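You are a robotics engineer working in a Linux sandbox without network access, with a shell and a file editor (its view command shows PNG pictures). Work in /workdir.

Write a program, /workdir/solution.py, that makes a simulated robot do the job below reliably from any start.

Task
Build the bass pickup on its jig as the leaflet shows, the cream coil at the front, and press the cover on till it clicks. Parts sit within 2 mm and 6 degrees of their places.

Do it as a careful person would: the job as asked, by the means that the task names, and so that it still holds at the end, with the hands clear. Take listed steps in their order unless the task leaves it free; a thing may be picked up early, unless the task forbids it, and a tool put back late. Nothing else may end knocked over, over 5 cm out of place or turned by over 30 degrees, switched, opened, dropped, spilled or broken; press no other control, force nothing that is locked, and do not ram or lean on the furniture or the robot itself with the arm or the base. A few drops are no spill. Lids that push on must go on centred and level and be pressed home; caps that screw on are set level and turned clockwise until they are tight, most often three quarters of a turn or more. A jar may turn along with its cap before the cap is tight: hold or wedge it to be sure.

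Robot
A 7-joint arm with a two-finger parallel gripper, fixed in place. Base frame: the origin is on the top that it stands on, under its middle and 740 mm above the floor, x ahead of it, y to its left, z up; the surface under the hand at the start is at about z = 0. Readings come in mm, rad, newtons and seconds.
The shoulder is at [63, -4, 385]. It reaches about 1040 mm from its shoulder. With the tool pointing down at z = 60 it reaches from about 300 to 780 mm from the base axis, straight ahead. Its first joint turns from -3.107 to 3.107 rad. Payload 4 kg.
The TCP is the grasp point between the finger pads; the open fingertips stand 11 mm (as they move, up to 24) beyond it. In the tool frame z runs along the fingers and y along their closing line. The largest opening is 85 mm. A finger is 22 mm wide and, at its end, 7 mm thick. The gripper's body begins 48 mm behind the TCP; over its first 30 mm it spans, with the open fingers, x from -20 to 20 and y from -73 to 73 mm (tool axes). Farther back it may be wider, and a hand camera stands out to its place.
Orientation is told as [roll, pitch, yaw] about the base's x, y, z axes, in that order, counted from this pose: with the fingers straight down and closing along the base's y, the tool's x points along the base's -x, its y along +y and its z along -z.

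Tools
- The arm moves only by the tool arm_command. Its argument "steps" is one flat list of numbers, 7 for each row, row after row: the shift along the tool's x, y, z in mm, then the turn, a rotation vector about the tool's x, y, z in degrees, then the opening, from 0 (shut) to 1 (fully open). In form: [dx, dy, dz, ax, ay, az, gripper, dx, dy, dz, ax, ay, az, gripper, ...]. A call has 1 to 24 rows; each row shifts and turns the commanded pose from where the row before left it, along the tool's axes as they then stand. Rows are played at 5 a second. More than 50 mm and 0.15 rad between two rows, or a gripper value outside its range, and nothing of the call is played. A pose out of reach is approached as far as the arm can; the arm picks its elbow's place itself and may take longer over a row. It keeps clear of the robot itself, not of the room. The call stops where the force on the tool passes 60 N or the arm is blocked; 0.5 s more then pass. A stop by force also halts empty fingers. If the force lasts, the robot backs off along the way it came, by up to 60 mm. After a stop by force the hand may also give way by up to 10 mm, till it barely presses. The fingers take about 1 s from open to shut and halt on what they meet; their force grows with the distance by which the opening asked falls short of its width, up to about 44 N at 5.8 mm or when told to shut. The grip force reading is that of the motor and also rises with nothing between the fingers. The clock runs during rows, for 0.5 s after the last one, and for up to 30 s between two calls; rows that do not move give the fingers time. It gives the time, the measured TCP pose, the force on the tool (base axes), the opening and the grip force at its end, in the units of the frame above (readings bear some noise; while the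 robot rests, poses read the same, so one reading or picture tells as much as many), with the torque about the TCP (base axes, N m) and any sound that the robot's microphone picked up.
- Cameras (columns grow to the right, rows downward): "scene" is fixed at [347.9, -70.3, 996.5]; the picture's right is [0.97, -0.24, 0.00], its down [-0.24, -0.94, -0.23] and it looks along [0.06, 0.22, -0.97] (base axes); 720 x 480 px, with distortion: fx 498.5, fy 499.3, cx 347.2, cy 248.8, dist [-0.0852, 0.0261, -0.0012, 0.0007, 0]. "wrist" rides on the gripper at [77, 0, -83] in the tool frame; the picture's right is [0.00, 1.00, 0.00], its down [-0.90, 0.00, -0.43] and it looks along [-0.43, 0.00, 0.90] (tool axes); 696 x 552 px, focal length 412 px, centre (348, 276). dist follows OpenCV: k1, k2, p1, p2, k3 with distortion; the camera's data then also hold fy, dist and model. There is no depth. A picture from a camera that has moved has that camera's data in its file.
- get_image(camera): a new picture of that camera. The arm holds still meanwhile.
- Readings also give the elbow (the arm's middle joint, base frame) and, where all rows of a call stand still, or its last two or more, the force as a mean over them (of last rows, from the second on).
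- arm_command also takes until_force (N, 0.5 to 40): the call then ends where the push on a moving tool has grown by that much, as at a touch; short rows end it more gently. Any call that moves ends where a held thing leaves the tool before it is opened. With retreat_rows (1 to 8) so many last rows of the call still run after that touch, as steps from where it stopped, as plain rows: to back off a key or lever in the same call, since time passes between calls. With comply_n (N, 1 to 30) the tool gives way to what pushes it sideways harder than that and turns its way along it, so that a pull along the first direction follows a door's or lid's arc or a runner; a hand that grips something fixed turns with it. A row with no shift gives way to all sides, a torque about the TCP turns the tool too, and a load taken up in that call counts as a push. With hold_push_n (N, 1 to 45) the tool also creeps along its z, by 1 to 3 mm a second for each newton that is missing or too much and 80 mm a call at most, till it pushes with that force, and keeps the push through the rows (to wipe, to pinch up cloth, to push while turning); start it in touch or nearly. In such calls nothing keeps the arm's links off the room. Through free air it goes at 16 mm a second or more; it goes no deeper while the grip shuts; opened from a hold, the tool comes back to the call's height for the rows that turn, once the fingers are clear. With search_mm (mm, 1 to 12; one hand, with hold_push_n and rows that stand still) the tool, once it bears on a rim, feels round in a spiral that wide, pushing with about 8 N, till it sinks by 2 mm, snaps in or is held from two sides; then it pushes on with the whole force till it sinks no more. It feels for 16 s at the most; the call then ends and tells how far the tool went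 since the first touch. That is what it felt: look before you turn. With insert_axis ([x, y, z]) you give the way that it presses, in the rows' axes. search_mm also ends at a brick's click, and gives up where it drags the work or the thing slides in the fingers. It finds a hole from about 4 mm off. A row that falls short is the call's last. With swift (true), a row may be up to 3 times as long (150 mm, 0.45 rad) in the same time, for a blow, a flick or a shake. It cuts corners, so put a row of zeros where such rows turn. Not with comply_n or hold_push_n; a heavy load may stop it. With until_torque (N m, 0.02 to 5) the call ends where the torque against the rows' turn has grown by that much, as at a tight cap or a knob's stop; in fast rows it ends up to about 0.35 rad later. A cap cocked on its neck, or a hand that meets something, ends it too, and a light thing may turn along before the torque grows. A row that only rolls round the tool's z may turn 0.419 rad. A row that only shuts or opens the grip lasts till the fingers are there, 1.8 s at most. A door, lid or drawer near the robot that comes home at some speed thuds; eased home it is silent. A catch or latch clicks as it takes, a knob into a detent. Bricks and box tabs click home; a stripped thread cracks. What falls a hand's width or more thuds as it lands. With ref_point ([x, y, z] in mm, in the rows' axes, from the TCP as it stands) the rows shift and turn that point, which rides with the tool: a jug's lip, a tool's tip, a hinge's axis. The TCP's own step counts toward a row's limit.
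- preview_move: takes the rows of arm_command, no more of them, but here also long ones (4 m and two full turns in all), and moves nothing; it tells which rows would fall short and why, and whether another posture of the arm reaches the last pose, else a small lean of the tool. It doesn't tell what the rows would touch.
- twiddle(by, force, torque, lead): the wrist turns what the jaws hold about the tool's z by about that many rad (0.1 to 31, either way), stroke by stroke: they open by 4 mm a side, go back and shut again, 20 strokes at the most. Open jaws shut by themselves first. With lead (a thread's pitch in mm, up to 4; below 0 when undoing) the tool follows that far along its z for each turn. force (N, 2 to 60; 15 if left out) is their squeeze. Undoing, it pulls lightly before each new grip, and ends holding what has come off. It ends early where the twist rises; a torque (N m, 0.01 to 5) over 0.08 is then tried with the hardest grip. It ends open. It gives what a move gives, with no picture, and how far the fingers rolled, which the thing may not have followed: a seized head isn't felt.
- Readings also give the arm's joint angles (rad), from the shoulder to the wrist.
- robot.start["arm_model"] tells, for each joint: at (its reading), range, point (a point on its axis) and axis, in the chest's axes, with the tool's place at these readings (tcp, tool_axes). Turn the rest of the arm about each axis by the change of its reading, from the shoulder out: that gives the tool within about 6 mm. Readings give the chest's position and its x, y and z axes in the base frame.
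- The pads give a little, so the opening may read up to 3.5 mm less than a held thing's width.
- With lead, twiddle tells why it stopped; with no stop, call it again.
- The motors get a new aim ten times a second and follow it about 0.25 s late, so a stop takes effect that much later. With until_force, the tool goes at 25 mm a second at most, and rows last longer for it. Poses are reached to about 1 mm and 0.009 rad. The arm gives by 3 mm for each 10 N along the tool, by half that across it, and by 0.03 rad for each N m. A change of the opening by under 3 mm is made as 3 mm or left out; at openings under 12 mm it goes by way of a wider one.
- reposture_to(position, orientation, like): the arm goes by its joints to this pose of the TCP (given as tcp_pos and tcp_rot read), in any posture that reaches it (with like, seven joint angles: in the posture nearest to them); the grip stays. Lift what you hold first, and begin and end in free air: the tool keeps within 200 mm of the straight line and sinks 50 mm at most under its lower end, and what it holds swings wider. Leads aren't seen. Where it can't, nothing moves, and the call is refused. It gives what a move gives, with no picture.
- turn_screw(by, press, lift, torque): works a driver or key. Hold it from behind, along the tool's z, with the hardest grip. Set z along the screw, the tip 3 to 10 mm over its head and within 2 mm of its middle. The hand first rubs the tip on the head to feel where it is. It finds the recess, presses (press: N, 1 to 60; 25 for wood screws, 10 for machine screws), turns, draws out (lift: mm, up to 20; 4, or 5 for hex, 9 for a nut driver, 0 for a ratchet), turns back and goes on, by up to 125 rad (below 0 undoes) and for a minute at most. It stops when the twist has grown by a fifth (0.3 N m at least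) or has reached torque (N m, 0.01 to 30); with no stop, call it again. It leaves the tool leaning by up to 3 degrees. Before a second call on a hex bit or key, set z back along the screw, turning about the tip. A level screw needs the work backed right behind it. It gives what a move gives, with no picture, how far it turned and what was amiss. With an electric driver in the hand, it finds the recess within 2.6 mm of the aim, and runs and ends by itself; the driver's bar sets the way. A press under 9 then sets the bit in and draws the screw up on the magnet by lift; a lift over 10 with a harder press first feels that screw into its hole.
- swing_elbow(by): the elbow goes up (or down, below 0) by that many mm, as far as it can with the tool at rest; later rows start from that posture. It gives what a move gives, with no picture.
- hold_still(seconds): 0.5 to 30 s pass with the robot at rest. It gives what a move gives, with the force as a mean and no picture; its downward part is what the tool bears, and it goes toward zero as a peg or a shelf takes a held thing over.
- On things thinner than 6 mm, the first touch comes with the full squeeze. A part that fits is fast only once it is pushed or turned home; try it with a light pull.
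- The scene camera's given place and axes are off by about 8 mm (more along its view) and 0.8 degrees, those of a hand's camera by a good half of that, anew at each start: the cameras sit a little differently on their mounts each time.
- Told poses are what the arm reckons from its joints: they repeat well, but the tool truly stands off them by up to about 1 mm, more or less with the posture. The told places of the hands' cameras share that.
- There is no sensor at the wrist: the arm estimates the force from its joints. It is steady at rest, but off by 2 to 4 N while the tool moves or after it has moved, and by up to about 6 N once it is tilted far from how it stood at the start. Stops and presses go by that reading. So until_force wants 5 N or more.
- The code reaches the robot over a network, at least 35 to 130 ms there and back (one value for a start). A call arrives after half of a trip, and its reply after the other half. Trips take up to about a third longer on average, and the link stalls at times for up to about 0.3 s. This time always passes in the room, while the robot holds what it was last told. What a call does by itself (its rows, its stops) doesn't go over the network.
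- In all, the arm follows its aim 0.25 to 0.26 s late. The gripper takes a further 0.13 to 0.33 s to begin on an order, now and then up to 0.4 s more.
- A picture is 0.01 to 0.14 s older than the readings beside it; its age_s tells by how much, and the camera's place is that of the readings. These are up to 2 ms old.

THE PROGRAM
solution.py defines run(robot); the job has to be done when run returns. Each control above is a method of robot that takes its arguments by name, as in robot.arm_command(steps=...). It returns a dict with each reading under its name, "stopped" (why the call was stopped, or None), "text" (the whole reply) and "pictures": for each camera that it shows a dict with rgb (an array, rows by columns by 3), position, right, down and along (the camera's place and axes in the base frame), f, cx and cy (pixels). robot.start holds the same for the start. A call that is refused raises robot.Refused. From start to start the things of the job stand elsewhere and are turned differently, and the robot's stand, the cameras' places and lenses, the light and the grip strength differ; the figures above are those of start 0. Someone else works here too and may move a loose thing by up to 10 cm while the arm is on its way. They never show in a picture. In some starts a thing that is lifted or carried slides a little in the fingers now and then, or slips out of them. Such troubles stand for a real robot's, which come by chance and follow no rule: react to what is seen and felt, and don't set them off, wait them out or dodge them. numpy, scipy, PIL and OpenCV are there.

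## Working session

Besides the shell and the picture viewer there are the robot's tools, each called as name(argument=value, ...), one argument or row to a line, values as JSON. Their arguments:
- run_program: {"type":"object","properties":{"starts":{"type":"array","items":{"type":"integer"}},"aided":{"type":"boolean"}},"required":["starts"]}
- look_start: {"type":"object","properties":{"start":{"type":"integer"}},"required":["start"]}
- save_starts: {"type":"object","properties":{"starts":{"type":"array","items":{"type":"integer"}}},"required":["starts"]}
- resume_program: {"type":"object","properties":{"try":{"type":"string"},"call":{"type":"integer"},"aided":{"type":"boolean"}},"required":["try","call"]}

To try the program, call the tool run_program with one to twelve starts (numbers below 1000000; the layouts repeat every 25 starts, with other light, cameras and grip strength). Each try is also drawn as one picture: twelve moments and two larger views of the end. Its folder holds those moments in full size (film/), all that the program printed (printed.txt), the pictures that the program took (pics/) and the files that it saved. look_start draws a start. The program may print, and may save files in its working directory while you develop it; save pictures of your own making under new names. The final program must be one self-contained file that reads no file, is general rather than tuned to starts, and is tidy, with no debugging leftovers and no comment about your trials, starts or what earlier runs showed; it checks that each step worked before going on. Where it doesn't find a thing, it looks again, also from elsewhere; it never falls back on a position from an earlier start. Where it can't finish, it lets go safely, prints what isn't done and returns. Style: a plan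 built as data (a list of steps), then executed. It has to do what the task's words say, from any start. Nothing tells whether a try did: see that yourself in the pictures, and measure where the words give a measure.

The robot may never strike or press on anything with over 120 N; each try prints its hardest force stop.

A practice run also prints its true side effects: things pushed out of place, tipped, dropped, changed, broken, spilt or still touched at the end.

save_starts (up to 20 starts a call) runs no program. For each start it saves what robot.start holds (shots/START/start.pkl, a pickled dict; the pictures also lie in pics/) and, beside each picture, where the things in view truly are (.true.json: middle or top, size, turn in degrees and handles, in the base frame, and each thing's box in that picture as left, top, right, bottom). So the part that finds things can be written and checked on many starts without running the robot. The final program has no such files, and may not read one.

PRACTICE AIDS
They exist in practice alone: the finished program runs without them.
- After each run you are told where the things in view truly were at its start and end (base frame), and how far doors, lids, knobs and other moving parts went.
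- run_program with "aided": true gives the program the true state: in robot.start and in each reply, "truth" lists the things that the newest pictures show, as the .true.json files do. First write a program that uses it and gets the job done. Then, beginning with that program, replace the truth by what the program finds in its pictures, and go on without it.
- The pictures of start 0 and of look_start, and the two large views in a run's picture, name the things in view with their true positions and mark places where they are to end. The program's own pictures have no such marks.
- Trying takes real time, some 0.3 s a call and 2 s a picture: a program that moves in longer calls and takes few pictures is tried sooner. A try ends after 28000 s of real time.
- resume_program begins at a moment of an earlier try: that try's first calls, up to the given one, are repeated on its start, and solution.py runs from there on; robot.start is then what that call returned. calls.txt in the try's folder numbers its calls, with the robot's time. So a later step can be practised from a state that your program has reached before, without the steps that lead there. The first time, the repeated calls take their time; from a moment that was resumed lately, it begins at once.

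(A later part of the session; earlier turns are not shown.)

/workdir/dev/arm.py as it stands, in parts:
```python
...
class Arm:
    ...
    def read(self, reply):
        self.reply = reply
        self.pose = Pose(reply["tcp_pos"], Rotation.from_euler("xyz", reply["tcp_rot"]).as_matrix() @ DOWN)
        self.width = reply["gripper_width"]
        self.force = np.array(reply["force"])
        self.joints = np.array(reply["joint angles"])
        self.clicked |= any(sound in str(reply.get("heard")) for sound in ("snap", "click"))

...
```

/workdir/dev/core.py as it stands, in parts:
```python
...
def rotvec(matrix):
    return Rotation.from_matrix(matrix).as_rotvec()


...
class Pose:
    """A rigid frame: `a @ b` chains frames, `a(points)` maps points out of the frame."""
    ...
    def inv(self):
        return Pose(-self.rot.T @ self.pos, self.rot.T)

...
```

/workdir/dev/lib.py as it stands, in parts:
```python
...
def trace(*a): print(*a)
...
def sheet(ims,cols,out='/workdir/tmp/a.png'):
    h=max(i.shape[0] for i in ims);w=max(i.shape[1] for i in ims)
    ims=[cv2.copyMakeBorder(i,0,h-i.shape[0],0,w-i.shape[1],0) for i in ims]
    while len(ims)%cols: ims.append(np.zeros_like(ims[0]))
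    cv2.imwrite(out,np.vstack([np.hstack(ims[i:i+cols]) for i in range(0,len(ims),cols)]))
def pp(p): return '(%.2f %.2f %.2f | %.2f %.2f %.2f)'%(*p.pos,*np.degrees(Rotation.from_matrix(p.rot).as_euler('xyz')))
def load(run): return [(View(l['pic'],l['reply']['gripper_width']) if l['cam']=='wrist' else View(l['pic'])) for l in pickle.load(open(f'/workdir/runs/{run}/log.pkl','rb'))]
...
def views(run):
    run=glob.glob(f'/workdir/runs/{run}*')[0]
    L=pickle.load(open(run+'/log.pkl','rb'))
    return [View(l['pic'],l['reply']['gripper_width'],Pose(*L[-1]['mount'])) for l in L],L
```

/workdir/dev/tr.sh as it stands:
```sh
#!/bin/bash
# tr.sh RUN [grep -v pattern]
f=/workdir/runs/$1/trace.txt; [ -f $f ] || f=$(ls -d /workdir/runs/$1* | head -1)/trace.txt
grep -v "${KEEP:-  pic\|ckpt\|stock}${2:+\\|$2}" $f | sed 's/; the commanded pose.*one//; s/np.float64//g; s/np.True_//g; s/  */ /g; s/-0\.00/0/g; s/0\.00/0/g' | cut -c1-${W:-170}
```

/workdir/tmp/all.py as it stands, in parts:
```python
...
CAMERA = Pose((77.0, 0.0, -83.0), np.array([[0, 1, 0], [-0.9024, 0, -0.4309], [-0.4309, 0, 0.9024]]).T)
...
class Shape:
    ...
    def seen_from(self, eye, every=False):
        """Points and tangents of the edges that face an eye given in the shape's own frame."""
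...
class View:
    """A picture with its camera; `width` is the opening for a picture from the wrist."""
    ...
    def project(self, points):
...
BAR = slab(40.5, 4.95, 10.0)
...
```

```bash
cd /workdir && grep -n "stock" runs/019_start1/trace.txt | head -22 | cut -c1-110; grep -n "  pic\|again\|stock.*\(spacer\|slotted\)" runs/019_start9/trace.txt | sed -n 18,60p | cut -c1-120; grep -n "  pic\|again" runs/019_start1/trace.txt | sed -n 19,30p | cut -c1-100
```

```text
21:   stock base plate 0.72 (738.62 -535.38 10.21 | 6.29 -9.39 115.55)
22:   stock cover 0.85 (747.83 -379.28 -0.06 | 0.00 0.01 122.80)
23:   stock cream coil 0.86 (823.48 -322.33 0.27 | 0.01 -0.00 -17.67)
24:   stock black coil 0.70 (744.24 -251.56 -0.35 | 0.01 -0.01 116.41)
25:   stock slotted block 0.80 (567.94 -54.77 0.61 | 0.02 -0.14 121.38)
26:   stock pole block 0.93 (454.52 -171.91 0.54 | -0.01 0.07 -44.95)
27:   stock plate block 0.76 (688.03 -472.88 -0.57 | 0.01 0.02 -30.69)
28:   stock tray 0.68 (390.93 -21.20 -0.13 | -0.03 -0.03 -44.94)
29:   stock bar 0.84 (567.95 -54.84 9.05 | -0.01 0.04 121.37)
30:   stock spacer 0.85 (538.79 -72.29 9.02 | 0.01 0.02 121.42)
31:   stock spacer 0.85 (596.71 -36.82 8.82 | 0.00 -0.06 121.30)
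32:   stock pole piece 0.76 (415.12 -264.06 0.24 | -0.00 -0.00 -45.00)
33:   stock pole piece 0.75 (459.43 -283.81 0.16 | 0.01 0.00 -45.00)
34:   stock pole piece 0.73 (362.60 -130.84 0.46 | -0.01 0.00 -45.00)
35:   stock pole piece 0.72 (625.53 -142.98 0.13 | -0.01 0.01 -45.00)
36:   stock pole piece 0.70 (491.06 -115.08 0.35 | -0.01 0.00 -45.00)
37:   stock pole piece 0.69 (655.45 -223.78 -0.39 | -0.01 -0.00 -45.00)
38:   stock pole piece 0.69 (537.22 35.65 0.43 | -0.00 -0.00 -45.00)
39:   stock pole piece 0.67 (645.80 -178.33 -0.01 | -0.00 -0.01 -45.00)
68:   stock cover 0.85 (747.83 -379.28 -0.06 | 0.00 0.01 122.80)
69:   stock cream coil 0.86 (823.48 -322.33 0.27 | 0.01 -0.00 -17.67)
70:   stock black coil 0.70 (744.24 -251.56 -0.35 | 0.01 -0.01 116.41)
18:  pic 17 t 48.0
19:  pic 18 t 50.1
25:   stock slotted block 0.88 (134.01 324.43 0.73 | -0.07 0.01 1.37)
30:   stock spacer 0.88 (134.75 290.42 9.38 | 0.00 -0.06 1.34)
31:   stock spacer 0.87 (133.01 358.34 9.27 | 0.00 -0.09 1.41)
40:  pic 19 t 83.1
41:again base plate [(np.float64(0.73), '(359.69 99.58 0.57 | 0.24 -0.16 179.73)', np.True_)]
44:  pic 20 t 93.9
49:  pic 21 t 104.8
53:  pic 22 t 109.0
54:again bar [(np.float64(0.67), '(317.03 51.48 -0.31 | -0.00 -0.02 7.37)', np.True_)]
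57:  pic 23 t 120.2
62:  pic 24 t 133.9
66:  pic 25 t 138.1
67:again spacer [(np.float64(0.83), '(134.33 290.63 8.79 | 0.00 0.01 1.43)', np.True_)]
73:  pic 26 t 153.9
74:  pic 27 t 155.8
75:  pic 28 t 157.8
76:  pic 29 t 159.7
86:   stock slotted block 0.86 (134.06 324.76 1.10 | -0.05 -0.04 1.34)
89:   stock spacer 0.83 (133.06 358.56 9.48 | -0.00 -0.03 1.37)
90:   stock spacer 0.58 (135.01 288.32 8.71 | -0.00 -0.01 0.96)
94:  pic 30 t 169.2
95:again spacer []
97:  pic 31 t 173.8
98:  pic 32 t 175.6
99:  pic 33 t 177.7
100:  pic 34 t 179.6
110:   stock slotted block 0.86 (134.20 324.89 0.78 | -0.03 -0.04 1.32)
113:   stock spacer 0.85 (133.19 358.71 9.45 | -0.00 -0.03 1.37)
114:   stock spacer 0.58 (135.01 288.31 8.27 | -0.00 -0.00 1.19)
118:  pic 35 t 189.4
119:again spacer []
124:  pic 36 t 203.8
125:again spacer [(np.float64(0.86), '(132.50 360.58 8.88 | 0.00 -0.00 1.19)', np.True_)]
128:  pic 37 t 215.6
133:  pic 38 t 229.7
137:  pic 39 t 234.5
138:again spacer [(np.float64(0.59), '(134.97 294.56 6.99 | -0.00 0.01 1.13)', np.True_)]
140:  pic 40 t 255.4
141:  pic 41 t 257.2
142:  pic 42 t 259.3
143:  pic 43 t 261.2
19:  pic 18 t 51.8
40:  pic 19 t 83.4
41:again base plate [(np.float64(0.79), '(738.69 -535.19 11.31 | 6.45 -9.35 115.55)', np.True_)]
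44:  pic 20 t 92.2
48:  pic 21 t 105.0
49:again base plate [(np.float64(0.68), '(541.59 -388.34 0.26 | 0.41 -0.39 141.14)', np.True_)]
52:  pic 22 t 115.5
57:  pic 23 t 126.3
61:  pic 24 t 131.4
62:again bar [(np.float64(0.62), '(567.28 -54.11 7.84 | -0.00 0.01 121.22)', np.True_)]
64:  pic 25 t 151.7
65:  pic 26 t 153.5
```

```bash
cd /workdir && cat > tmp/v1.py <<'EOF'
exec(open('/workdir/dev/lib.py').read())
V,L=views('019_start9'); V1,L1=views('019_start1/'.rstrip('/')+'')
EOF
sed -i "s#run=glob.glob(f'/workdir/runs/{run}\*')\[0\]#run=f'/workdir/runs/{run}' if os.path.isdir(f'/workdir/runs/{run}') else glob.glob(f'/workdir/runs/{run}*')[0]#" dev/lib.py
cat >> dev/lib.py <<'EOF'
def crop(view,pos,half=60,zoom=3,gamma=1,items=()):
    c=view.project(np.array(pos,float)); lo=np.clip(c-half,0,[696-2*half,552-2*half]).astype(int); hi=lo+2*half
    im=cv2.resize(view.rgb[lo[1]:hi[1],lo[0]:hi[0],::-1],None,fx=zoom,fy=zoom,interpolation=cv2.INTER_CUBIC)
    im=(255*(im/255.)**gamma).astype(np.uint8)
    for sh,pose in items:
        p,t=sh.seen_from(pose.inv()(view.camera.pos))
        for u in (view.project(pose(p))-lo+.5)*zoom-.5: cv2.circle(im,tuple(np.round(u*16).astype(int)),12,(255,0,255),-1,cv2.LINE_AA,4)
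    return im
def truth(l,*names): return [(t['name'],t['centre'],t.get('turn'),t.get('size')) for t in l['truth'] or [] if any(n in t['name'] for n in names)]
def P6(x,y,z,a,b,c): return Pose((x,y,z),Rotation.from_euler('xyz',[a,b,c],degrees=True).as_matrix())
EOF
cat > tmp/v1.py <<'EOF'
exec(open('/workdir/dev/lib.py').read())
V,L=views('019_start9'); V1,L1=views('019_start1')
print(L[30]['truth'][0]); print(truth(L[25],'spacer'),truth(L[30],'spacer'))
sheet([crop(V[k],(134,290,15),110,2) for k in (25,30,39)]+[crop(V1[24],(568,-55,15),110,2,items=[(BAR,P6(567.28,-54.11,7.84,0,0,121.22))]),crop(V1[24],(568,-55,15),110,2),crop(V[27],(134,290,15),55,4)],3)
EOF
python tmp/v1.py
```

```text
{'name': 'pickup base plate', 'centre': [320.0, 230.0, 36.0], 'size': [126.0, 55.0, 19.0], 'yaw': 180.0, 'tilt': 0, 'foot_top_z': [26.0, 45.0]}
[('maple spacer', [134.0, 290.0, 14.0], None, [81.0, 5.0, 10.0]), ('maple spacer', [132.0, 358.0, 14.0], None, [81.0, 5.0, 10.0])] [('maple spacer', [134.0, 289.0, 14.0], None, [81.0, 5.0, 10.0]), ('maple spacer', [132.0, 358.0, 14.0], None, [81.0, 5.0, 10.0])]
```

View /workdir/tmp/a.png

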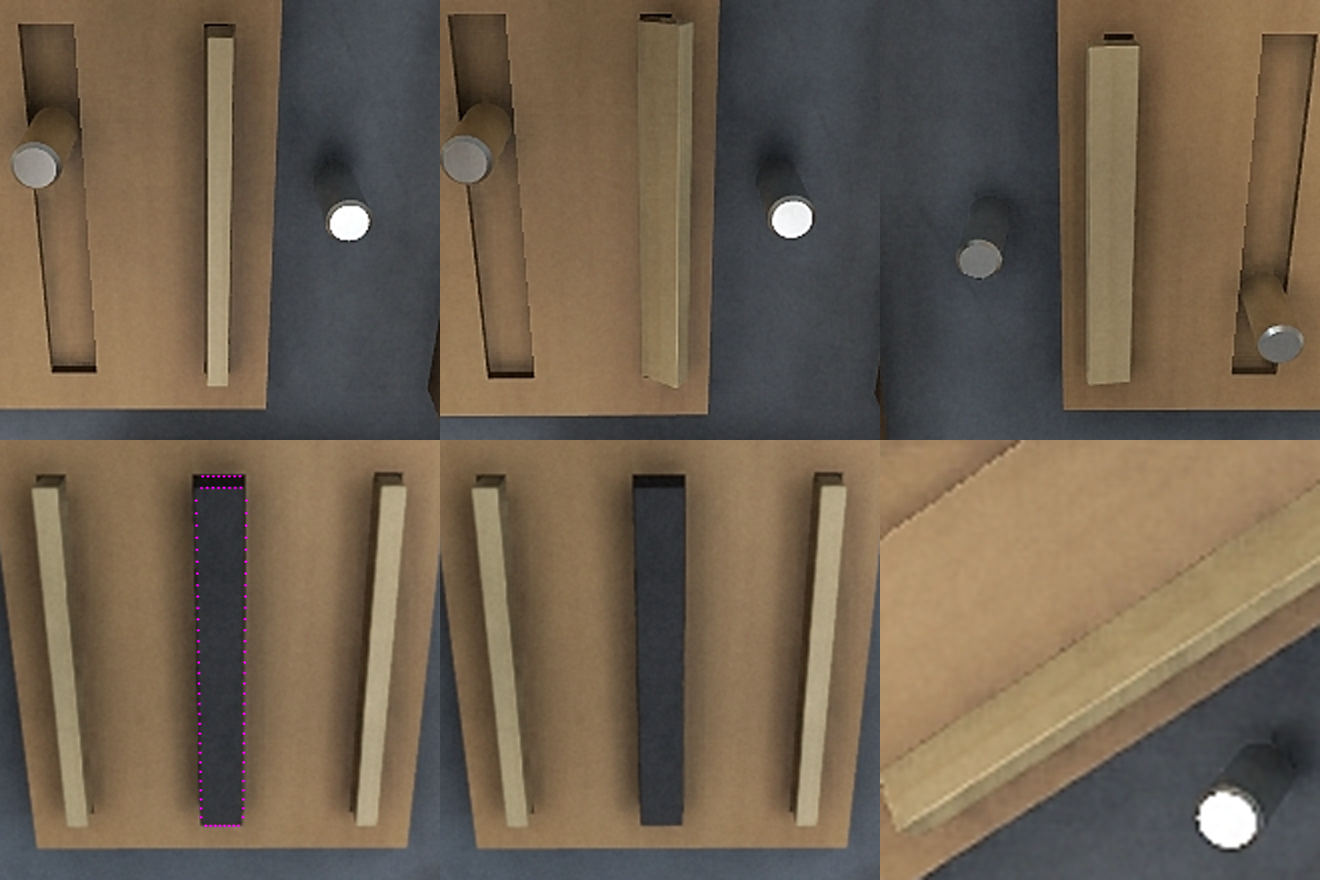

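```bash
cd /workdir && for k in 3 4 5 6 8 10 11 12 13 14; do echo == $k; grep 'SETBACK\|LOST\|Error\|blocked\|aside\|astray\|   !\|heard\|press' runs/019_start$k/trace.txt | sed 's/; the commanded pose.*one//' | cut -c1-110 | uniq -c | head -24; done
```

```text
== 3
      1    heard 231 snap
== 4
      1 aside (453.04 -323.22 0.06 | 0.00 0.00 140.57)
      1   astray (-1.28 1.38 0.52 | 0.66 2.19 0.04) 0.68
      1 SETBACK the pole piece does not sit right
      1 SETBACK no way to grasp the pole piece
      7 SETBACK the pole piece does not go in
      1 aside (651.01 -181.78 0.06 | 0.00 0.00 162.90)
== 5
      1 SETBACK the fingers missed the cream coil
      1 SETBACK the cream coil is not where it was
      7 SETBACK the cream coil does not go in
      1 aside (130.04 -461.64 0.01 | 0.00 0.00 98.63)
== 6
      1 aside (544.93 -359.80 0.18 | 0.00 0.00 143.43)
      1   astray (0.19 0.08 1.44 | -1.69 1.68 -0.04) 0.51
      1 SETBACK the pole piece does not sit right
      1 SETBACK no way to grasp the pole piece
      7 SETBACK no pole piece is in sight
== 8
      1 aside (545.13 -359.79 0.16 | 0.00 0.00 143.44)
      2 SETBACK the fingers missed the base plate
      1 SETBACK the base plate is not where it was
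      1    heard 277 snap
== 10
      2 SETBACK the fingers missed the base plate
      1 SETBACK no way to grasp the bar
      1    ! 95 205.6 stopped in row 6: the held thing left the tool [] {}
      1 SETBACK the arm was stopped on its way
      1 LOST bar [555.4 -68.5  88.3]
      1    ! 150 322.6 stopped in row 5: the held thing left the tool [] {}
      1 SETBACK the arm was stopped on its way
      1 LOST cream coil [ 789.1 -232.9   67.6]
      1    heard 302 snap
== 11
      1 aside (487.28 -445.01 0.10 | 0.00 0.00 133.84)
      1 SETBACK the fingers missed the pole piece
      1 SETBACK the pole piece is not where it was
      1 SETBACK the lying pole piece is not where it was
     16 SETBACK no free place on the table
== 12
      1 aside (373.51 -332.34 0.39 | 0.00 0.00 -106.67)
      2 SETBACK the fingers missed the base plate
      1    heard 268 snap
== 13
      1    heard 231 snap
== 14
      1 SETBACK the fingers missed the base plate
      1 aside (494.28 -423.21 0.41 | 0.00 0.00 75.74)
      1    heard 252 snap
```

```bash
cd /workdir && W=130 dev/tr.sh 019_start4 'base \[' | sed -n '/astray/,$p' | head -34; grep -B8 astray runs/019_start4/trace.txt | cut -c1-130;  echo; W=130 dev/tr.sh 019_start5 | sed -n '/DONE spacer into the back/,$p' | head -40
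```

```text
 astray (-1.28 1.38 0.52 | 0.66 2.19 0.04) 0.68
SETBACK the pole piece does not sit right
SETBACK no way to grasp the pole piece
again pole piece [((0.72), '(592.05 -134.10 9.32 | 0.01 0 0)', )]
take pole piece tool (592.05 -134.11 46.81 | -0.01 0 170) held (0 0 37.49 | 180 0 180) 9.5 22 True
 shut (-0.04 0.02 -0.21 | 0.01 0.11 0) 9.6 36.4
 held (-0.02 -0.15 0.23 | 0.04 -0.63 0) 0.53
 peck (0, 0) [ 1.49 -0.18 23.56] [-1.3 0.8 -1.5]
 peck (-0.7, 0) [ 0.39 0.42 23.56] [-0.6 0.3 0.1]
 peck (0.7, 0) [ 1.79 0.12 23.36] [-0.5 1.3 -1.4]
 peck (0, 0.6) [ 1.69 0.32 23.46] [-0.2 1.7 -0.7]
 peck (0, -0.6) [ 0.99 -1.08 23.66] [-0.5 0.5 -0.1]
 peck (-1.4, 0) [-0.41 0.02 23.46] [-1.1 0. -0.5]
 peck (1.4, 0) [ 1.89 -0.28 23.56] [-0.6 -0.2 -0.8]
 peck (-0.8, 0.7) [ 0.69 1.22 23.76] [-0.9 2.2 -1.7]
 peck (-0.8, -0.7) [ 0.29 -0.68 23.66] [-1.1 1. -1.8]
 peck (0.8, 0.7) [ 1.19 1.02 23.56] [-0.7 1. 0. ]
 peck (0.8, -0.7) [ 1.09 -1.08 23.36] [0.4 1.6 0.6]
 peck (-2.2, 0) [-1.11 0.22 23.46] [0. 1.2 0.4]
 peck (2.2, 0) [ 2.89 -0.88 23.36] [-0.7 0.8 -0.6]
SETBACK the pole piece does not go in
 held (-1.55 -0.25 0.60 | 0.09 0.92 0) 0.59
 peck (0, 0) [ 1.09 0.49 24.35] [-0.2 0.4 -0.1]
 peck (-0.7, 0) [ 0.09 -0.21 24.15] [1.1 2.3 0.6]
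 peck (0.7, 0) [ 1.19 0.09 24.35] [-0.8 1.1 -1.5]
 peck (0, 0.6) [ 0.89 1.19 24.35] [-0.6 0.7 -0.1]
 peck (0, -0.6) [ 0.69 -0.91 24.55] [-0.2 1.3 -1.1]
 peck (-1.4, 0) [-0.01 0.69 24.35] [-0.3 1.1 0.5]
 peck (1.4, 0) [ 2.29 -0.41 24.05] [-0.8 2.2 0. ]
 peck (-0.8, 0.7) [-0.01 0.99 24.45] [ 0. 0.6 -1.3]
 peck (-0.8, -0.7) [-0.61 -0.31 24.55] [ 0.1 0.9 -0.7]
 peck (0.8, 0.7) [ 1.99 0.49 24.35] [-1.1 1.4 -0.3]
 peck (0.8, -0.7) [ 1.69 -1.21 24.35] [-0.7 1.5 -0.7]
 peck (-2.2, 0) [-1.21 1.09 24.25] [-0.6 1.3 -0.8]
  held (-0.89 -0.10 0.51 | 0.04 0.31 -0.00) 0.45
  base [0.3  0.33 0.35] (-0.29 0.84 0.35 | -0.02 -0.03 0.11) 0.31
  ckpt 224
  peck (0, 0) [ 0.51 -0.4  10.51] [0.5 0.4 0.5]
  pic 68 t 433.0
  base [0.21 0.03 0.11] (-0.11 0.17 0.12 | -0.02 -0.02 0.08) 0.31
  seated (0.07 0.19 -1.24 | -0.08 -2.39 0.00) 0.48 [0.07 0.19 1.42]
  pic 69 t 435.1
  astray (-1.28 1.38 0.52 | 0.66 2.19 0.04) 0.68

DONE spacer into the back channel 196.4 call 91
again cream coil [((0.87), '(358.22 -591.33 0.16 | 0 0 70.56)', ), ((0.38), '(354.86 -600.87 0.64 | 0 0 70.52)', )]
take cream coil tool (358.22 -591.33 26.41 | 0 0 70.56) held (0 0 26.25 | 180 0 180) 22.6 35 True
 miss (0.72 0.45 7.39 | 0.11 -0.06 0.03) 35.6
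SETBACK the fingers missed the cream coil
again cream coil []
SETBACK the cream coil is not where it was
again cream coil [((0.89), '(350.01 -540.81 0.40 | 0 0 69.08)', ), ((0.37), '(353.39 -531.98 0.91 | 0 0 69.07)', )]
take cream coil tool (350.01 -540.81 26.65 | 0 0 69.08) held (0 0 26.25 | 180 0 180) 22.6 35 True
 shut (0.31 -0.34 -0.25 | -0.12 -0.05 0.13) 22.4 37.0
 held (0.62 0.12 1.40 | -0.01 -0.50 0.03) 0.81
 base [-0. -0.13 -0.19] (-0.05 0.45 -0.20 | 0 -0.01 -0.05) 0.52
 peck (0, 0) [-0.07 -0.12 2.4 ] [-0.3 -0.8 0.7]
 peck (-0.7, 0) [0.03 0.08 2.3 ] [ 0.2 -0.9 1.2]
 peck (0.7, 0) [-0.17 -0.42 2.5 ] [-0.7 -0.9 1. ]
 peck (0, 0.6) [ 0.23 -0.22 2.6 ] [-0.7 -1.7 0.7]
 peck (0, -0.6) [-0.37 -0.12 2.4 ] [-0.6 -2.8 1.2]
 peck (-1.4, 0) [0.13 0.58 2.4 ] [ 0.4 -3. 1.8]
 peck (1.4, 0) [ 0.03 -0.42 2.7 ] [0.2 0. 1.8]
 peck (-0.8, 0.7) [ 0.23 -0.22 2.5 ] [ 0.3 -0.9 0.6]
 peck (-0.8, -0.7) [-0.27 -0.12 2.7 ] [-0.7 -1.3 1.4]
 peck (0.8, 0.7) [ 0.03 -0.42 2.3 ] [ 0.1 -0.6 1.1]
 peck (0.8, -0.7) [ 0.23 -0.52 2.2 ] [ 0.6 -0.1 0.4]
 peck (-2.2, 0) [-0.17 1.48 2.3 ] [-0.9 0.2 1.7]
 peck (2.2, 0) [-0.07 -0.42 2.4 ] [-0.7 1.6 1.6]
SETBACK the cream coil does not go in
 held (-0.07 -0.01 0.10 | 0 0.02 0.02) 0.80
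 base [ 0.15 -0.4 -0.26] (0.36 0.56 -0.21 | 0 -0.01 0.04) 0.51
 peck (0, 0) [0.04 0.14 2.81] [-1.7 -1.2 1. ]
 peck (-0.7, 0) [ 0.14 -0.16 2.51] [-1.1 -1.2 1.5]
 peck (0.7, 0) [ 0.04 -0.16 2.51] [-0.5 -0.4 1. ]
 peck (0, 0.6) [-0.06 0.14 2.91] [-1.3 -1.6 2.1]
 peck (0, -0.6) [-1.06 0.14 2.61] [-0.3 -1.7 3.2]
 peck (-1.4, 0) [0.04 0.84 2.61] [ 0.1 -1.6 1.7]
 peck (1.4, 0) [-0.46 0.04 2.51] [-0.9 0.3 2.2]
 peck (-0.8, 0.7) [-0.06 0.04 2.81] [-0.7 -0.9 0.1]
 peck (-0.8, -0.7) [0.04 0.04 2.71] [-0.9 -1. 1.8]
 peck (0.8, 0.7) [0.04 0.04 2.61] [-1.2 -0.7 1.2]
 peck (0.8, -0.7) [-0.06 -0.16 2.61] [1. 0.7 0.9]
 peck (-2.2, 0) [-0.06 0.24 2.31] [-0.4 -1.2 1. ]
```

```bash
cd /workdir && grep -n "  pic\|held\|seated\|tucked\|DONE" runs/019_start5/trace.txt | sed -n 22,50p | cut -c1-110; cat > tmp/v1.py <<'EOF'
exec(open('/workdir/dev/lib.py').read())
V,L=views('019_start5')
print(len(V))
for k in (30,38,39): print([(t['name'],t['centre'],t['yaw'],t['tilt'],t['foot_top_z']) for t in L[k]['truth'] if 'pole' not in t['name']])
sheet([crop(V[k],(230,-420,35),140,2) for k in (30,38,39)],3)
EOF
python tmp/v1.py
```

```text
44:  pic 20 t 96.1
45:  held (-0.02 0.78 0.32 | -0.12 -0.13 0.04) 0.47
49:  pic 21 t 107.0
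51:  seated (0.37 0.08 0.63 | -0.20 0.12 -0.03) 0.74 [0.38 0.1  0.82]
52:DONE base plate onto the jig's pins 107.0 call 52
53:  pic 22 t 111.7
55:take bar tool (136.70 -481.06 27.00 | 0.00 0.01 71.37) held (0.00 0.00 28.49 | 180.00 0.00 180.00) 10 22 Tr
57:  pic 23 t 122.6
58:  held (1.26 0.15 0.78 | -0.02 -0.78 0.02) 0.59
61:  tucked [ 0.61  1.13 -0.22] [-0.7  1.7  6.9]
62:  pic 24 t 136.4
64:  seated (0.66 0.01 -0.61 | 0.08 0.03 0.01) 0.90 [0.66 0.01 0.64]
65:DONE ceramic bar into the middle channel 136.4 call 65
66:  pic 25 t 140.6
68:take spacer tool (292.62 -265.27 39.21 | 0.00 -8.00 89.97) held (-20.78 0.00 34.21 | 180.00 8.00 -0.00) 4.9
70:  pic 26 t 152.2
71:  held (-1.48 -0.10 1.41 | 0.01 0.72 0.00) 0.67
74:  tucked [-0.94  0.56  0.57] [-2.7  0.8  7.9]
75:  pic 27 t 166.5
77:  seated (-0.20 -0.02 0.09 | -0.04 -0.03 -0.05) 0.88 [0.21 0.06 0.11]
78:DONE spacer into the front channel 166.5 call 78
79:  pic 28 t 170.7
81:take spacer tool (360.45 -239.92 38.02 | 0.00 -0.01 90.05) held (0.00 0.00 29.69 | 180.00 0.00 -0.00) 4.9 1
83:  pic 29 t 182.4
84:  held (-1.25 -0.22 1.23 | 0.03 1.10 -0.08) 0.71
87:  tucked [0.66 0.24 0.58] [0.3 1.9 9.1]
88:  pic 30 t 196.4
90:  seated (0.53 0.14 -0.43 | -0.03 0.04 0.09) 0.81 [0.54 0.2  0.46]
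91:DONE spacer into the back channel 196.4 call 91
46
[('pickup base plate', [230.0, -420.0, 36.0], 90.0, 0, [26.0, 45.0]), ('ceramic bar', [231.0, -421.0, 34.0], 90.0, 0, [29.0, 39.0]), ('maple spacer', [209.0, -420.0, 34.0], -90.0, 0, [29.0, 39.0]), ('cream coil', [358.0, -590.0, 6.0], -109.0, 0, [0.0, 11.0]), ('maple spacer', [251.0, -421.0, 34.0], -90.0, 0, [29.0, 39.0]), ('black coil', [341.0, -362.0, 6.0], 73.0, 0, [0.0, 11.0]), ('pickup cover', [283.0, -611.0, 12.0], -98.0, 0, [0.0, 23.0])]
[('pickup base plate', [230.0, -420.0, 36.0], 90.0, 0, [26.0, 45.0]), ('ceramic bar', [231.0, -421.0, 34.0], 90.0, 0, [29.0, 39.0]), ('maple spacer', [209.0, -420.0, 34.0], -90.0, 0, [29.0, 39.0]), ('cream coil', [218.0, -419.0, 58.0], -90.0, 0, [52.0, 64.0]), ('maple spacer', [251.0, -421.0, 34.0], -90.0, 0, [29.0, 39.0]), ('black coil', [341.0, -362.0, 6.0], 73.0, 0, [0.0, 11.0]), ('pickup cover', [283.0, -611.0, 12.0], -98.0, 0, [0.0, 23.0])]
[('pickup base plate', [230.0, -420.0, 36.0], 90.0, 0, [26.0, 45.0]), ('ceramic bar', [231.0, -421.0, 34.0], 90.0, 0, [29.0, 39.0]), ('maple spacer', [210.0, -421.0, 34.0], -90.0, 0, [29.0, 39.0]), ('cream coil', [218.0, -422.0, 56.0], -90.0, 1, [50.0, 62.0]), ('maple spacer', [251.0, -421.0, 34.0], -90.0, 0, [29.0, 39.0]), ('black coil', [341.0, -362.0, 6.0], 73.0, 0, [0.0, 11.0]), ('pickup cover', [283.0, -611.0, 12.0], -98.0, 0, [0.0, 23.0])]
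```

View /workdir/tmp/a.png

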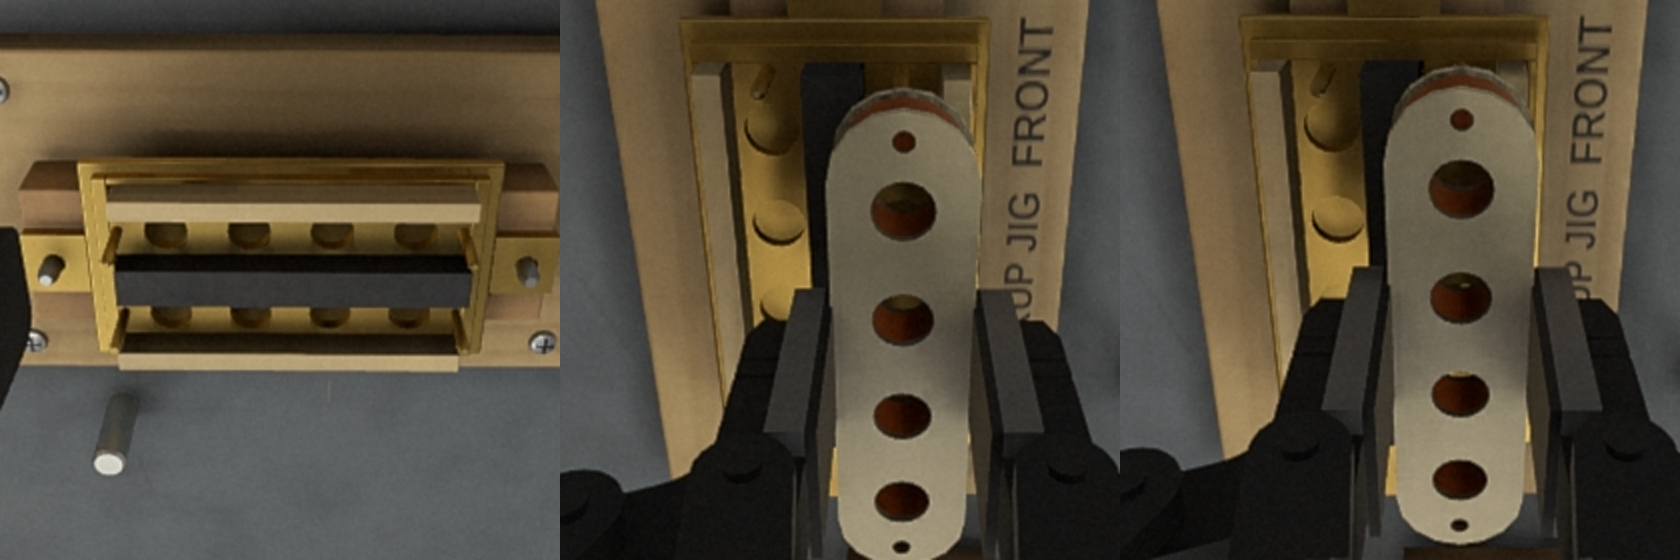

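```bash
cd /workdir && grep -h "^jig" runs/019_start*/trace.txt runs/017_start*/trace.txt | cut -c1-130; cat > tmp/v2.py <<'EOF'
exec(open('/workdir/dev/lib.py').read())
import re
NAME={'base plate':'pickup base plate','bar':'ceramic bar','spacer':'maple spacer','cream coil':'cream coil','black coil':'black coil','pole piece':'pole piece','cover':'pickup cover'}
H={'base plate':9.5,'bar':5,'spacer':5,'cream coil':5.5,'black coil':5.5,'pole piece':11.5,'cover':11.5}
for run in sorted(glob.glob('/workdir/runs/019_start*'))+sorted(glob.glob('/workdir/runs/017_start*')):
    L=pickle.load(open(run+'/log.pkl','rb')); pic=None; out={}
    for line in open(run+'/trace.txt'):
        if line.startswith('  pic'): pic=int(line.split()[1])
        if line.startswith('  ckpt'):
            s=pickle.load(open(f'{run}/state_{line.split()[1]}.pkl','rb'))
            n,p=s['held'][0]; v=View(L[pic]['pic']); c=(v.tool@Pose(*p))((0,0,H[n]))
            T=[np.array(t['centre']) for t in L[pic]['truth'] if t['name']==NAME[n]]
            if T:
                t=min(T,key=lambda t:np.linalg.norm(t-c)); out.setdefault(n[:5],[]).append(c[2]-t[2])
    print(run[-11:],'f %.1f'%L[0]['pic']['f'],' '.join('%s %.1f'%(k,np.mean(v[:8])) for k,v in out.items()))
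EOF
python tmp/v2.py
```

```text
jig (599.77 -275.26 0.06 | -0.00 0.04 -45.00) 0.816872435702417 mount (0.23 -2.00 -3.14 | 0.30 0.01 0.05) leaflet (12.45 215.70 -0
jig (600.71 -276.76 0.66 | 0.02 0.05 -45.00) 0.8460797369878342 mount (-5.09 -5.34 1.04 | 0.19 0.66 0.28) leaflet (-28.47 229.49 -
jig (600.33 -275.25 0.10 | 0.04 -0.04 -44.97) 0.8795173700288376 mount (-2.54 -3.96 1.89 | -0.03 -0.08 -0.14) leaflet (13.02 232.6
jig (599.83 -275.96 0.39 | -0.06 -0.02 -45.05) 0.8560914545044466 mount (1.62 -0.66 8.40 | 0.11 0.40 0.00) leaflet (19.83 184.69 -
jig (600.35 -275.19 -0.46 | -0.01 -0.06 -45.00) 0.8553601044901215 mount (1.20 -4.16 4.06 | 0.01 0.43 -0.53) leaflet (10.19 189.24
jig (635.69 -310.06 0.41 | 0.01 0.05 -44.99) 0.8300995106194309 mount (1.37 -2.50 0.17 | -0.11 -0.34 -0.20) leaflet (-13.42 221.31
jig (230.99 -321.07 -0.06 | 0.08 -0.06 -89.96) 0.8570175224859038 mount (-1.98 2.16 5.95 | -0.39 -0.01 0.07) leaflet (18.44 225.81
jig (636.88 -309.06 0.06 | 0.10 0.03 -44.99) 0.8557279574215012 mount (3.12 1.53 -1.20 | 0.40 0.22 0.43) leaflet (10.07 226.12 -0.
jig (230.01 -421.58 0.01 | 0.07 -0.05 -89.97) 0.8402476216206559 mount (-0.61 0.56 -13.30 | 0.19 0.10 -0.21) leaflet (61.76 178.34
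jig (601.54 -274.98 0.18 | 0.01 -0.03 -45.03) 0.8206067167778861 mount (0.29 6.90 -10.93 | -0.21 -0.19 0.02) leaflet (54.95 183.10
jig (601.69 -274.92 0.16 | -0.03 -0.02 -44.99) 0.8588112243641932 mount (-2.74 -3.95 4.92 | -0.18 0.04 -0.05) leaflet (7.49 197.86
jig (321.04 230.41 0.84 | 0.09 -0.06 -0.02) 0.8469975494977396 mount (-2.99 0.28 3.80 | 0.32 0.34 -0.13) leaflet (33.78 202.19 -1.
jig (321.19 229.84 0.23 | 0.00 -0.02 0.01) 0.8238471822729455 mount (-1.02 0.81 -0.17 | -0.18 -0.00 -0.18) leaflet (26.69 206.82 -
jig (230.09 -520.70 -0.18 | 0.03 0.10 -90.03) 0.8237696429101738 mount (2.23 -4.97 -5.97 | 0.21 -0.27 -0.06) leaflet (-2.70 189.44
jig (320.97 230.58 0.09 | 0.11 -0.05 -0.02) 0.8824818456943131 mount (-4.49 0.69 1.52 | -0.16 0.34 0.12) leaflet (44.76 222.85 -0.
/019_start1 f 412.1 base  -1.2
019_start10 f 412.1 base  2.0 bar 0.2 space 0.4 cream 0.8 black 0.1 pole  1.7 cover 0.7
019_start11 f 412.1 base  -0.1 bar -0.9 space -0.2 cream 0.4 black -0.8 pole  0.5
019_start12 f 412.1 base  0.2 bar -0.2 space 0.4 cream 0.2 black 0.3 pole  0.8 cover 0.8
019_start13 f 412.1 base  -0.6 bar -1.0 space -0.6 cream -0.2 black -0.4 pole  -0.1 cover -0.3
019_start14 f 412.1 base  -0.6 bar -1.1 space 0.7 cream 0.6 black -0.8 pole  1.1 cover 0.6
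/019_start3 f 412.1 base  0.4 bar 0.2 space -0.4 cream 0.2 black -1.0 pole  0.4 cover -0.4
/019_start4 f 412.1 base  0.0 bar -0.5 space 0.2 cream -0.0 black 0.2 pole  1.0
/019_start5 f 412.1 base  -2.8 bar -3.0 space -2.2 cream -0.4
/019_start6 f 412.1 base  -0.3 bar -1.5 space 0.6 cream 0.4 black -1.2 pole  -0.1
/019_start8 f 412.1 base  0.0 bar -0.1 space -0.1 cream 0.5 black -1.0 pole  0.5 cover -0.5
/019_start9 f 412.1 base  0.6 bar -0.2 space 0.8
/017_start0 f 412.1 base  0.0 bar -0.9 space 0.5 cream 0.9 black -0.4 pole  0.8 cover 0.1
/017_start2 f 412.1 base  -0.9 bar -1.0 space 0.2 cream -0.4 black -0.4 pole  0.5 cover -0.5
/017_start7 f 412.1 base  -0.1 bar 0.0 space 0.1 cream -0.3 black 0.7 pole  0.1 cover -0.0
```

```bash
cd /workdir && cat > tmp/v3.py <<'EOF'
exec(open('/workdir/dev/lib.py').read())
NAME={'base plate':'pickup base plate','bar':'ceramic bar','spacer':'maple spacer','cream coil':'cream coil','black coil':'black coil','pole piece':'pole piece','cover':'pickup cover'}
H={'base plate':9.5,'bar':5,'spacer':5,'cream coil':5.5,'black coil':5.5,'pole piece':11.5,'cover':11.5}
for run in ['/workdir/runs/'+a for a in sys.argv[1:]]:
    L=pickle.load(open(run+'/log.pkl','rb')); pic=None; out={}
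    for line in open(run+'/trace.txt'):
        if line.startswith('  pic'): pic=int(line.split()[1])
        if line.startswith('  ckpt'):
            s=pickle.load(open(f'{run}/state_{line.split()[1]}.pkl','rb'))
            n,p=s['held'][0]; v=View(L[pic]['pic']); c=(v.tool@Pose(*p))((0,0,H[n]))
            T=[t for t in L[pic]['truth'] if t['name']==NAME[n]]
            t=min(T,key=lambda t:np.linalg.norm(t['centre']-c))
            print(pic,n,'tool',v.tool.pos,np.array(L[pic]['reply']['tcp_pos']),'believed',c,'nominal',(v.tool@Pose(*s['grasp'][1]))((0,0,H[n])),t['centre'],t['foot_top_z'],t['tilt'])
EOF
python tmp/v3.py 019_start5; grep "stock" runs/019_start5/trace.txt | head -19 | awk '{print $2,$3,$4,$5,$6,$7}' | tr '\n' ';'
```

```text
20 base plate tool [ 229.49 -422.17   64.74] [ 229.2 -422.    66.8] believed [ 228.7  -421.51   51.17] nominal [ 229.5  -422.18   54.17] [228.0, -421.0, 54.0] [44.0, 65.0] 3
23 bar tool [ 230.52 -421.92   66.39] [ 230.2 -421.8   68.5] believed [ 230.38 -420.76   42.97] nominal [ 230.54 -421.95   42.9 ] [230.0, -421.0, 46.0] [41.0, 51.0] 0
26 spacer tool [ 209.35 -446.63   66.9 ] [ 209.3 -446.5   68.9] believed [ 209.3  -420.22   43.16] nominal [ 209.4  -421.26   40.94] [209.0, -420.0, 45.0] [40.0, 50.0] 0
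29 spacer tool [ 250.63 -421.52   66.8 ] [ 250.5 -421.4   69.1] believed [ 250.37 -420.27   43.46] nominal [ 250.58 -421.61   42.11] [251.0, -420.0, 46.0] [40.0, 51.0] 1
38 cream coil tool [ 218.55 -420.84   76.75] [ 218.3 -420.7   79. ] believed [ 218.43 -420.56   57.65] nominal [ 218.56 -420.83   56.  ] [218.0, -419.0, 58.0] [52.0, 64.0] 0
39 cream coil tool [ 218.69 -423.43   74.72] [ 218.1 -423.2   77.3] believed [ 218.62 -423.6    55.72] nominal [ 218.74 -423.83   53.97] [218.0, -422.0, 56.0] [50.0, 62.0] 1
40 cream coil tool [ 219.03 -422.76   74.53] [ 218.6 -422.7   76.8] believed [ 218.99 -422.77   55.48] nominal [ 219.13 -423.03   53.78] [219.0, -422.0, 56.0] [50.0, 62.0] 0
41 cream coil tool [ 219.04 -422.57   75.33] [ 218.9 -422.5   77.1] believed [ 218.96 -422.73   56.46] nominal [ 219.09 -422.86   54.58] [219.0, -422.0, 57.0] [51.0, 62.0] 0
42 cream coil tool [ 218.29 -422.22   74.48] [ 218.1 -422.2   76.6] believed [ 218.23 -422.26   55.47] nominal [ 218.37 -422.49   53.73] [218.0, -421.0, 56.0] [50.0, 62.0] 0
43 cream coil tool [ 218.21 -422.86   74.76] [ 218.1 -422.7   77. ] believed [ 218.06 -423.12   56.01] nominal [ 218.19 -423.2    54.01] [218.0, -422.0, 56.0] [50.0, 62.0] 0
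44 cream coil tool [ 219.15 -422.9    74.38] [ 218.7 -422.7   76.7] believed [ 219.12 -423.26   55.61] nominal [ 219.25 -423.37   53.63] [219.0, -422.0, 56.0] [50.0, 62.0] 1
base plate 0.74 (117.79 -674.22 -0.11;cover 0.90 (283.19 -613.02 -0.15 |;cream coil 0.88 (358.28 -591.33 0.07;black coil 0.73 (341.35 -363.20 -0.24;slotted block 0.90 (326.65 -240.29 0.05;pole block 0.93 (200.08 -245.74 0.06;plate block 0.88 (184.51 -613.79 -0.29;tray 0.67 (261.67 -93.96 -0.62 |;bar 0.72 (136.90 -481.73 0.32 |;spacer 0.91 (360.59 -240.05 8.45 |;spacer 0.91 (292.56 -240.07 8.48 |;pole piece 0.79 (104.05 -289.45 -0.22;pole piece 0.78 (39.83 -412.86 -0.09;pole piece 0.78 (62.34 -552.36 -0.04;pole piece 0.77 (26.34 -315.52 -0.15;pole piece 0.71 (251.33 -534.45 0.00;pole piece 0.70 (156.88 -371.15 -0.21;pole piece 0.66 (250.01 -318.61 -0.06;pole piece 0.39 (62.55 -561.79 13.02;
```

```bash
cd /workdir && cat > tmp/v3.py <<'EOF'
exec(open('/workdir/dev/lib.py').read())
for k in list(range(0,25,2))+[5]:
    s=pickle.load(open(f'shots/{k}/start.pkl','rb')); a=Arm.__new__(Arm); a.clicked=False; a.read(s)
    v=View(s['pictures']['wrist']); print(k,pp(CAMERA.inv()@a.pose.inv()@v.told),(a.pose.inv()@v.told).pos,v.focal,v.centre)
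L=pickle.load(open('runs/019_start5/log.pkl','rb'))
for l in L[::6]:
    a.read(l['reply']); print((a.pose.inv()@View(l['pic']).told).pos, end='')
print([k for k in L[0]['pic']], [k for k in L[0]['reply']])
EOF
python tmp/v3.py; sed -n 1,6p runs/019_start5/calls.txt | cut -c1-200; grep -n "\.tool\b\|CAMERA" dev/{vis0,vis1,fit,find,arm,bench,job}.py | grep -v grasp.tool | cut -c1-150
```

```text
0 (-0.10 1.71 0.37 | 0.05 -0.02 0.10) [ 75.3  -0.1 -83.4] [412.1 412.1] [347.5 275.5]
2 (-1.33 0.49 -0.32 | 0.00 -0.06 0.08) [ 76.7   -1.33 -83.5 ] [412.1 412.1] [347.5 275.5]
4 (1.40 0.21 -0.29 | 0.05 0.11 0.05) [ 76.93   1.4  -83.35] [412.1 412.1] [347.5 275.5]
6 (0.74 -1.39 0.11 | -0.08 0.00 0.02) [ 78.2    0.74 -82.3 ] [412.1 412.1] [347.5 275.5]
8 (0.40 1.38 -0.11 | 0.04 0.03 0.03) [ 75.8   0.4 -83.7] [412.1 412.1] [347.5 275.5]
10 (-1.60 0.62 -0.37 | 0.13 0.02 0.07) [ 76.6  -1.6 -83.6] [412.1 412.1] [347.5 275.5]
12 (0.00 -0.68 -0.66 | 0.05 -0.03 0.09) [ 77.9   0.  -83.3] [412.1 412.1] [347.5 275.5]
14 (1.10 -0.32 -0.49 | 0.06 -0.00 -0.06) [ 77.5   1.1 -83.3] [412.1 412.1] [347.5 275.5]
16 (-1.20 0.44 -0.29 | 0.11 -0.05 0.05) [ 76.73  -1.2  -83.45] [412.1 412.1] [347.5 275.5]
18 (-0.44 -0.73 -0.57 | 0.02 -0.01 0.12) [ 77.9   -0.44 -83.2 ] [412.1 412.1] [347.5 275.5]
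20 (0.62 0.81 0.39 | 0.09 -0.08 0.05) [ 76.1    0.62 -83.  ] [412.1 412.1] [347.5 275.5]
22 (0.70 0.22 2.93 | -0.01 0.02 0.09) [ 75.54   0.7  -80.45] [412.1 412.1] [347.5 275.5]
24 (-0.92 0.75 -0.03 | 0.13 -0.08 -0.01) [ 76.33  -0.92 -83.35] [412.1 412.1] [347.5 275.5]
5 (-1.20 0.63 2.40 | 0.04 -0.06 -0.01) [ 75.4  -1.2 -81.1] [412.1 412.1] [347.5 275.5]
[ 76.88   0.34 -80.73][ 75.39   1.52 -80.78][ 76.69   0.73 -81.23][ 77.1    0.22 -80.67][ 76.26   1.2  -80.92][ 76.1    1.53 -81.12][ 77.44   0.25 -80.81][ 76.88  -0.1  -80.98]['position', 'right', 'down', 'along', 'f', 'cx', 'cy', 'age_s', 'rgb'] ['stopped', 'text', 'time', 'tcp_pos', 'tcp_rot', 'force', 'mean force', 'torque', 'gripper_width', 'grasp_force', 'joint angles', 'elbow', "joints allow a turn about the tool's z of", 'chest position', 'chest axes', 'truth']
1 0.1 s get_image
2 6.1 s arm_command
3 6.2 s get_image
4 9.1 s arm_command
5 9.2 s get_image
6 13.4 s arm_command
dev/vis0.py:76:        self.tool = self.told @ CAMERA.inv()
dev/vis0.py:89:            for corners in self.project(np.vstack([self.tool(corners_of(finger_boxes(width))), corners_of(stand)])):
dev/find.py:128:    fingers = Thing(Kind("fingers", Shape([np.zeros((0, 9))], finger_boxes(width - 1.2)), None), view.tool)
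dev/find.py:129:    pose, score = best_fit(thing.shape, along(view.tool @ thing.pose), [view.unmasked()], IN_HAND, [fingers], doubt=0.018)
dev/find.py:130:    return view.tool.inv() @ pose, score
dev/bench.py:63:            tool = Pose(target - rot @ (CAMERA.pos + GAZE * (distance + farther)), rot)
dev/job.py:296:        seat = self.seat_of(step, view, [Thing(self.held.kind, view.tool @ self.held.pose)])
```

```bash
cd /workdir && cat > tmp/v3.py <<'EOF'
exec(open('/workdir/dev/lib.py').read())
a=Arm.__new__(Arm); a.clicked=False
for run in sorted(glob.glob('/workdir/runs/019_start*')):
    L=pickle.load(open(run+'/log.pkl','rb')); A=[];B=[];R=[]
    for l in L:
        a.read(l['reply']); p=l['pic']; A.append(np.c_[a.pose.rot,np.eye(3)]); B.append(np.array(p['position'])-a.pose.pos)
        R.append(np.degrees(rotvec(CAMERA.rot.T@a.pose.rot.T@np.array([p['right'],p['down'],p['along']]).T)))
    A=np.vstack(A);B=np.hstack(B); x=np.linalg.lstsq(A,B,rcond=None)[0]; r=(B-A@x).reshape(-1,3)
    x0=np.linalg.lstsq(A[:,:3],B,rcond=None)[0]; r0=(B-A[:,:3]@x0).reshape(-1,3)
    print(run[-8:],x,r.std(0),'|',x0,r0.std(0),np.median(np.abs(r0),0),np.mean(R,0),np.std(R,0))
EOF
python tmp/v3.py
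```

```text
9_start1 [ 76.8    0.06 -82.9   -0.63   0.57   0.42] [0.19 0.19 0.18] | [ 76.12  -0.21 -83.35] [0.31 0.28 0.23] [0.23 0.17 0.1 ] [ 0.    0.   -0.01] [0.04 0.04 0.04]
_start10 [ 76.87  -0.02 -83.08   0.11  -1.28   0.29] [0.18 0.17 0.18] | [ 77.35   0.97 -83.35] [0.5  0.35 0.19] [0.28 0.26 0.11] [-0.04 -0.03  0.06] [0.05 0.05 0.04]
_start11 [ 76.9   -0.06 -83.05  -0.97  -0.26   0.22] [0.14 0.16 0.13] | [ 76.3    0.13 -83.33] [0.31 0.41 0.23] [0.47 0.4  0.17] [ 0.05 -0.02  0.02] [0.03 0.03 0.03]
_start12 [ 76.84   0.05 -82.84  -0.95  -0.09   0.53] [0.21 0.22 0.21] | [ 76.19   0.47 -83.4 ] [0.29 0.44 0.24] [0.28 0.29 0.19] [ 0.03 -0.02  0.05] [0.04 0.04 0.04]
_start13 [ 76.83  -0.01 -83.29  -0.49   0.72   0.02] [0.17 0.17 0.18] | [ 76.25  -0.45 -83.33] [0.34 0.31 0.2 ] [0.18 0.17 0.12] [0.08 0.01 0.02] [0.04 0.04 0.04]
_start14 [ 76.84  -0.02 -82.89  -0.47   1.1    0.49] [0.17 0.17 0.17] | [ 76.21  -0.67 -83.44] [0.47 0.4  0.19] [0.32 0.29 0.1 ] [ 0.03  0.03 -0.04] [0.03 0.03 0.04]
9_start3 [ 76.86   0.07 -82.61   0.61  -1.17   0.8 ] [0.16 0.17 0.17] | [ 77.96   0.13 -83.43] [0.46 0.42 0.19] [0.31 0.26 0.13] [ 0.1  -0.04 -0.03] [0.05 0.05 0.04]
9_start4 [ 76.87   0.05 -82.97  -0.01   1.23   0.42] [0.16 0.17 0.18] | [ 76.49  -0.95 -83.44] [0.47 0.29 0.19] [0.23 0.22 0.14] [ 0.05 -0.08 -0.09] [0.05 0.05 0.04]
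9_start5 [ 75.66   0.09 -80.38   0.35  -1.38   0.55] [0.17 0.16 0.18] | [ 76.84   0.11 -80.92] [0.54 0.44 0.2 ] [0.41 0.3  0.14] [0.08 0.   0.  ] [0.04 0.04 0.04]
9_start6 [ 77.99   0.02 -82.55  -0.06   0.89   0.03] [0.21 0.19 0.22] | [ 77.61  -0.71 -82.62] [0.34 0.24 0.24] [0.22 0.16 0.13] [ 0.11 -0.03 -0.  ] [0.04 0.05 0.04]
9_start8 [ 76.87   0.04 -82.98   0.86   0.72   0.35] [0.18 0.17 0.19] | [ 77.29  -0.84 -83.31] [0.43 0.33 0.2 ] [0.16 0.24 0.14] [ 0.03 -0.04  0.03] [0.04 0.04 0.04]
9_start9 [ 76.88   0.01 -82.65   0.88   0.85   0.75] [0.16 0.17 0.17] | [ 77.84   0.31 -83.4 ] [0.38 0.48 0.19] [0.27 0.21 0.14] [ 0.06  0.03 -0.  ] [0.04 0.04 0.04]
```

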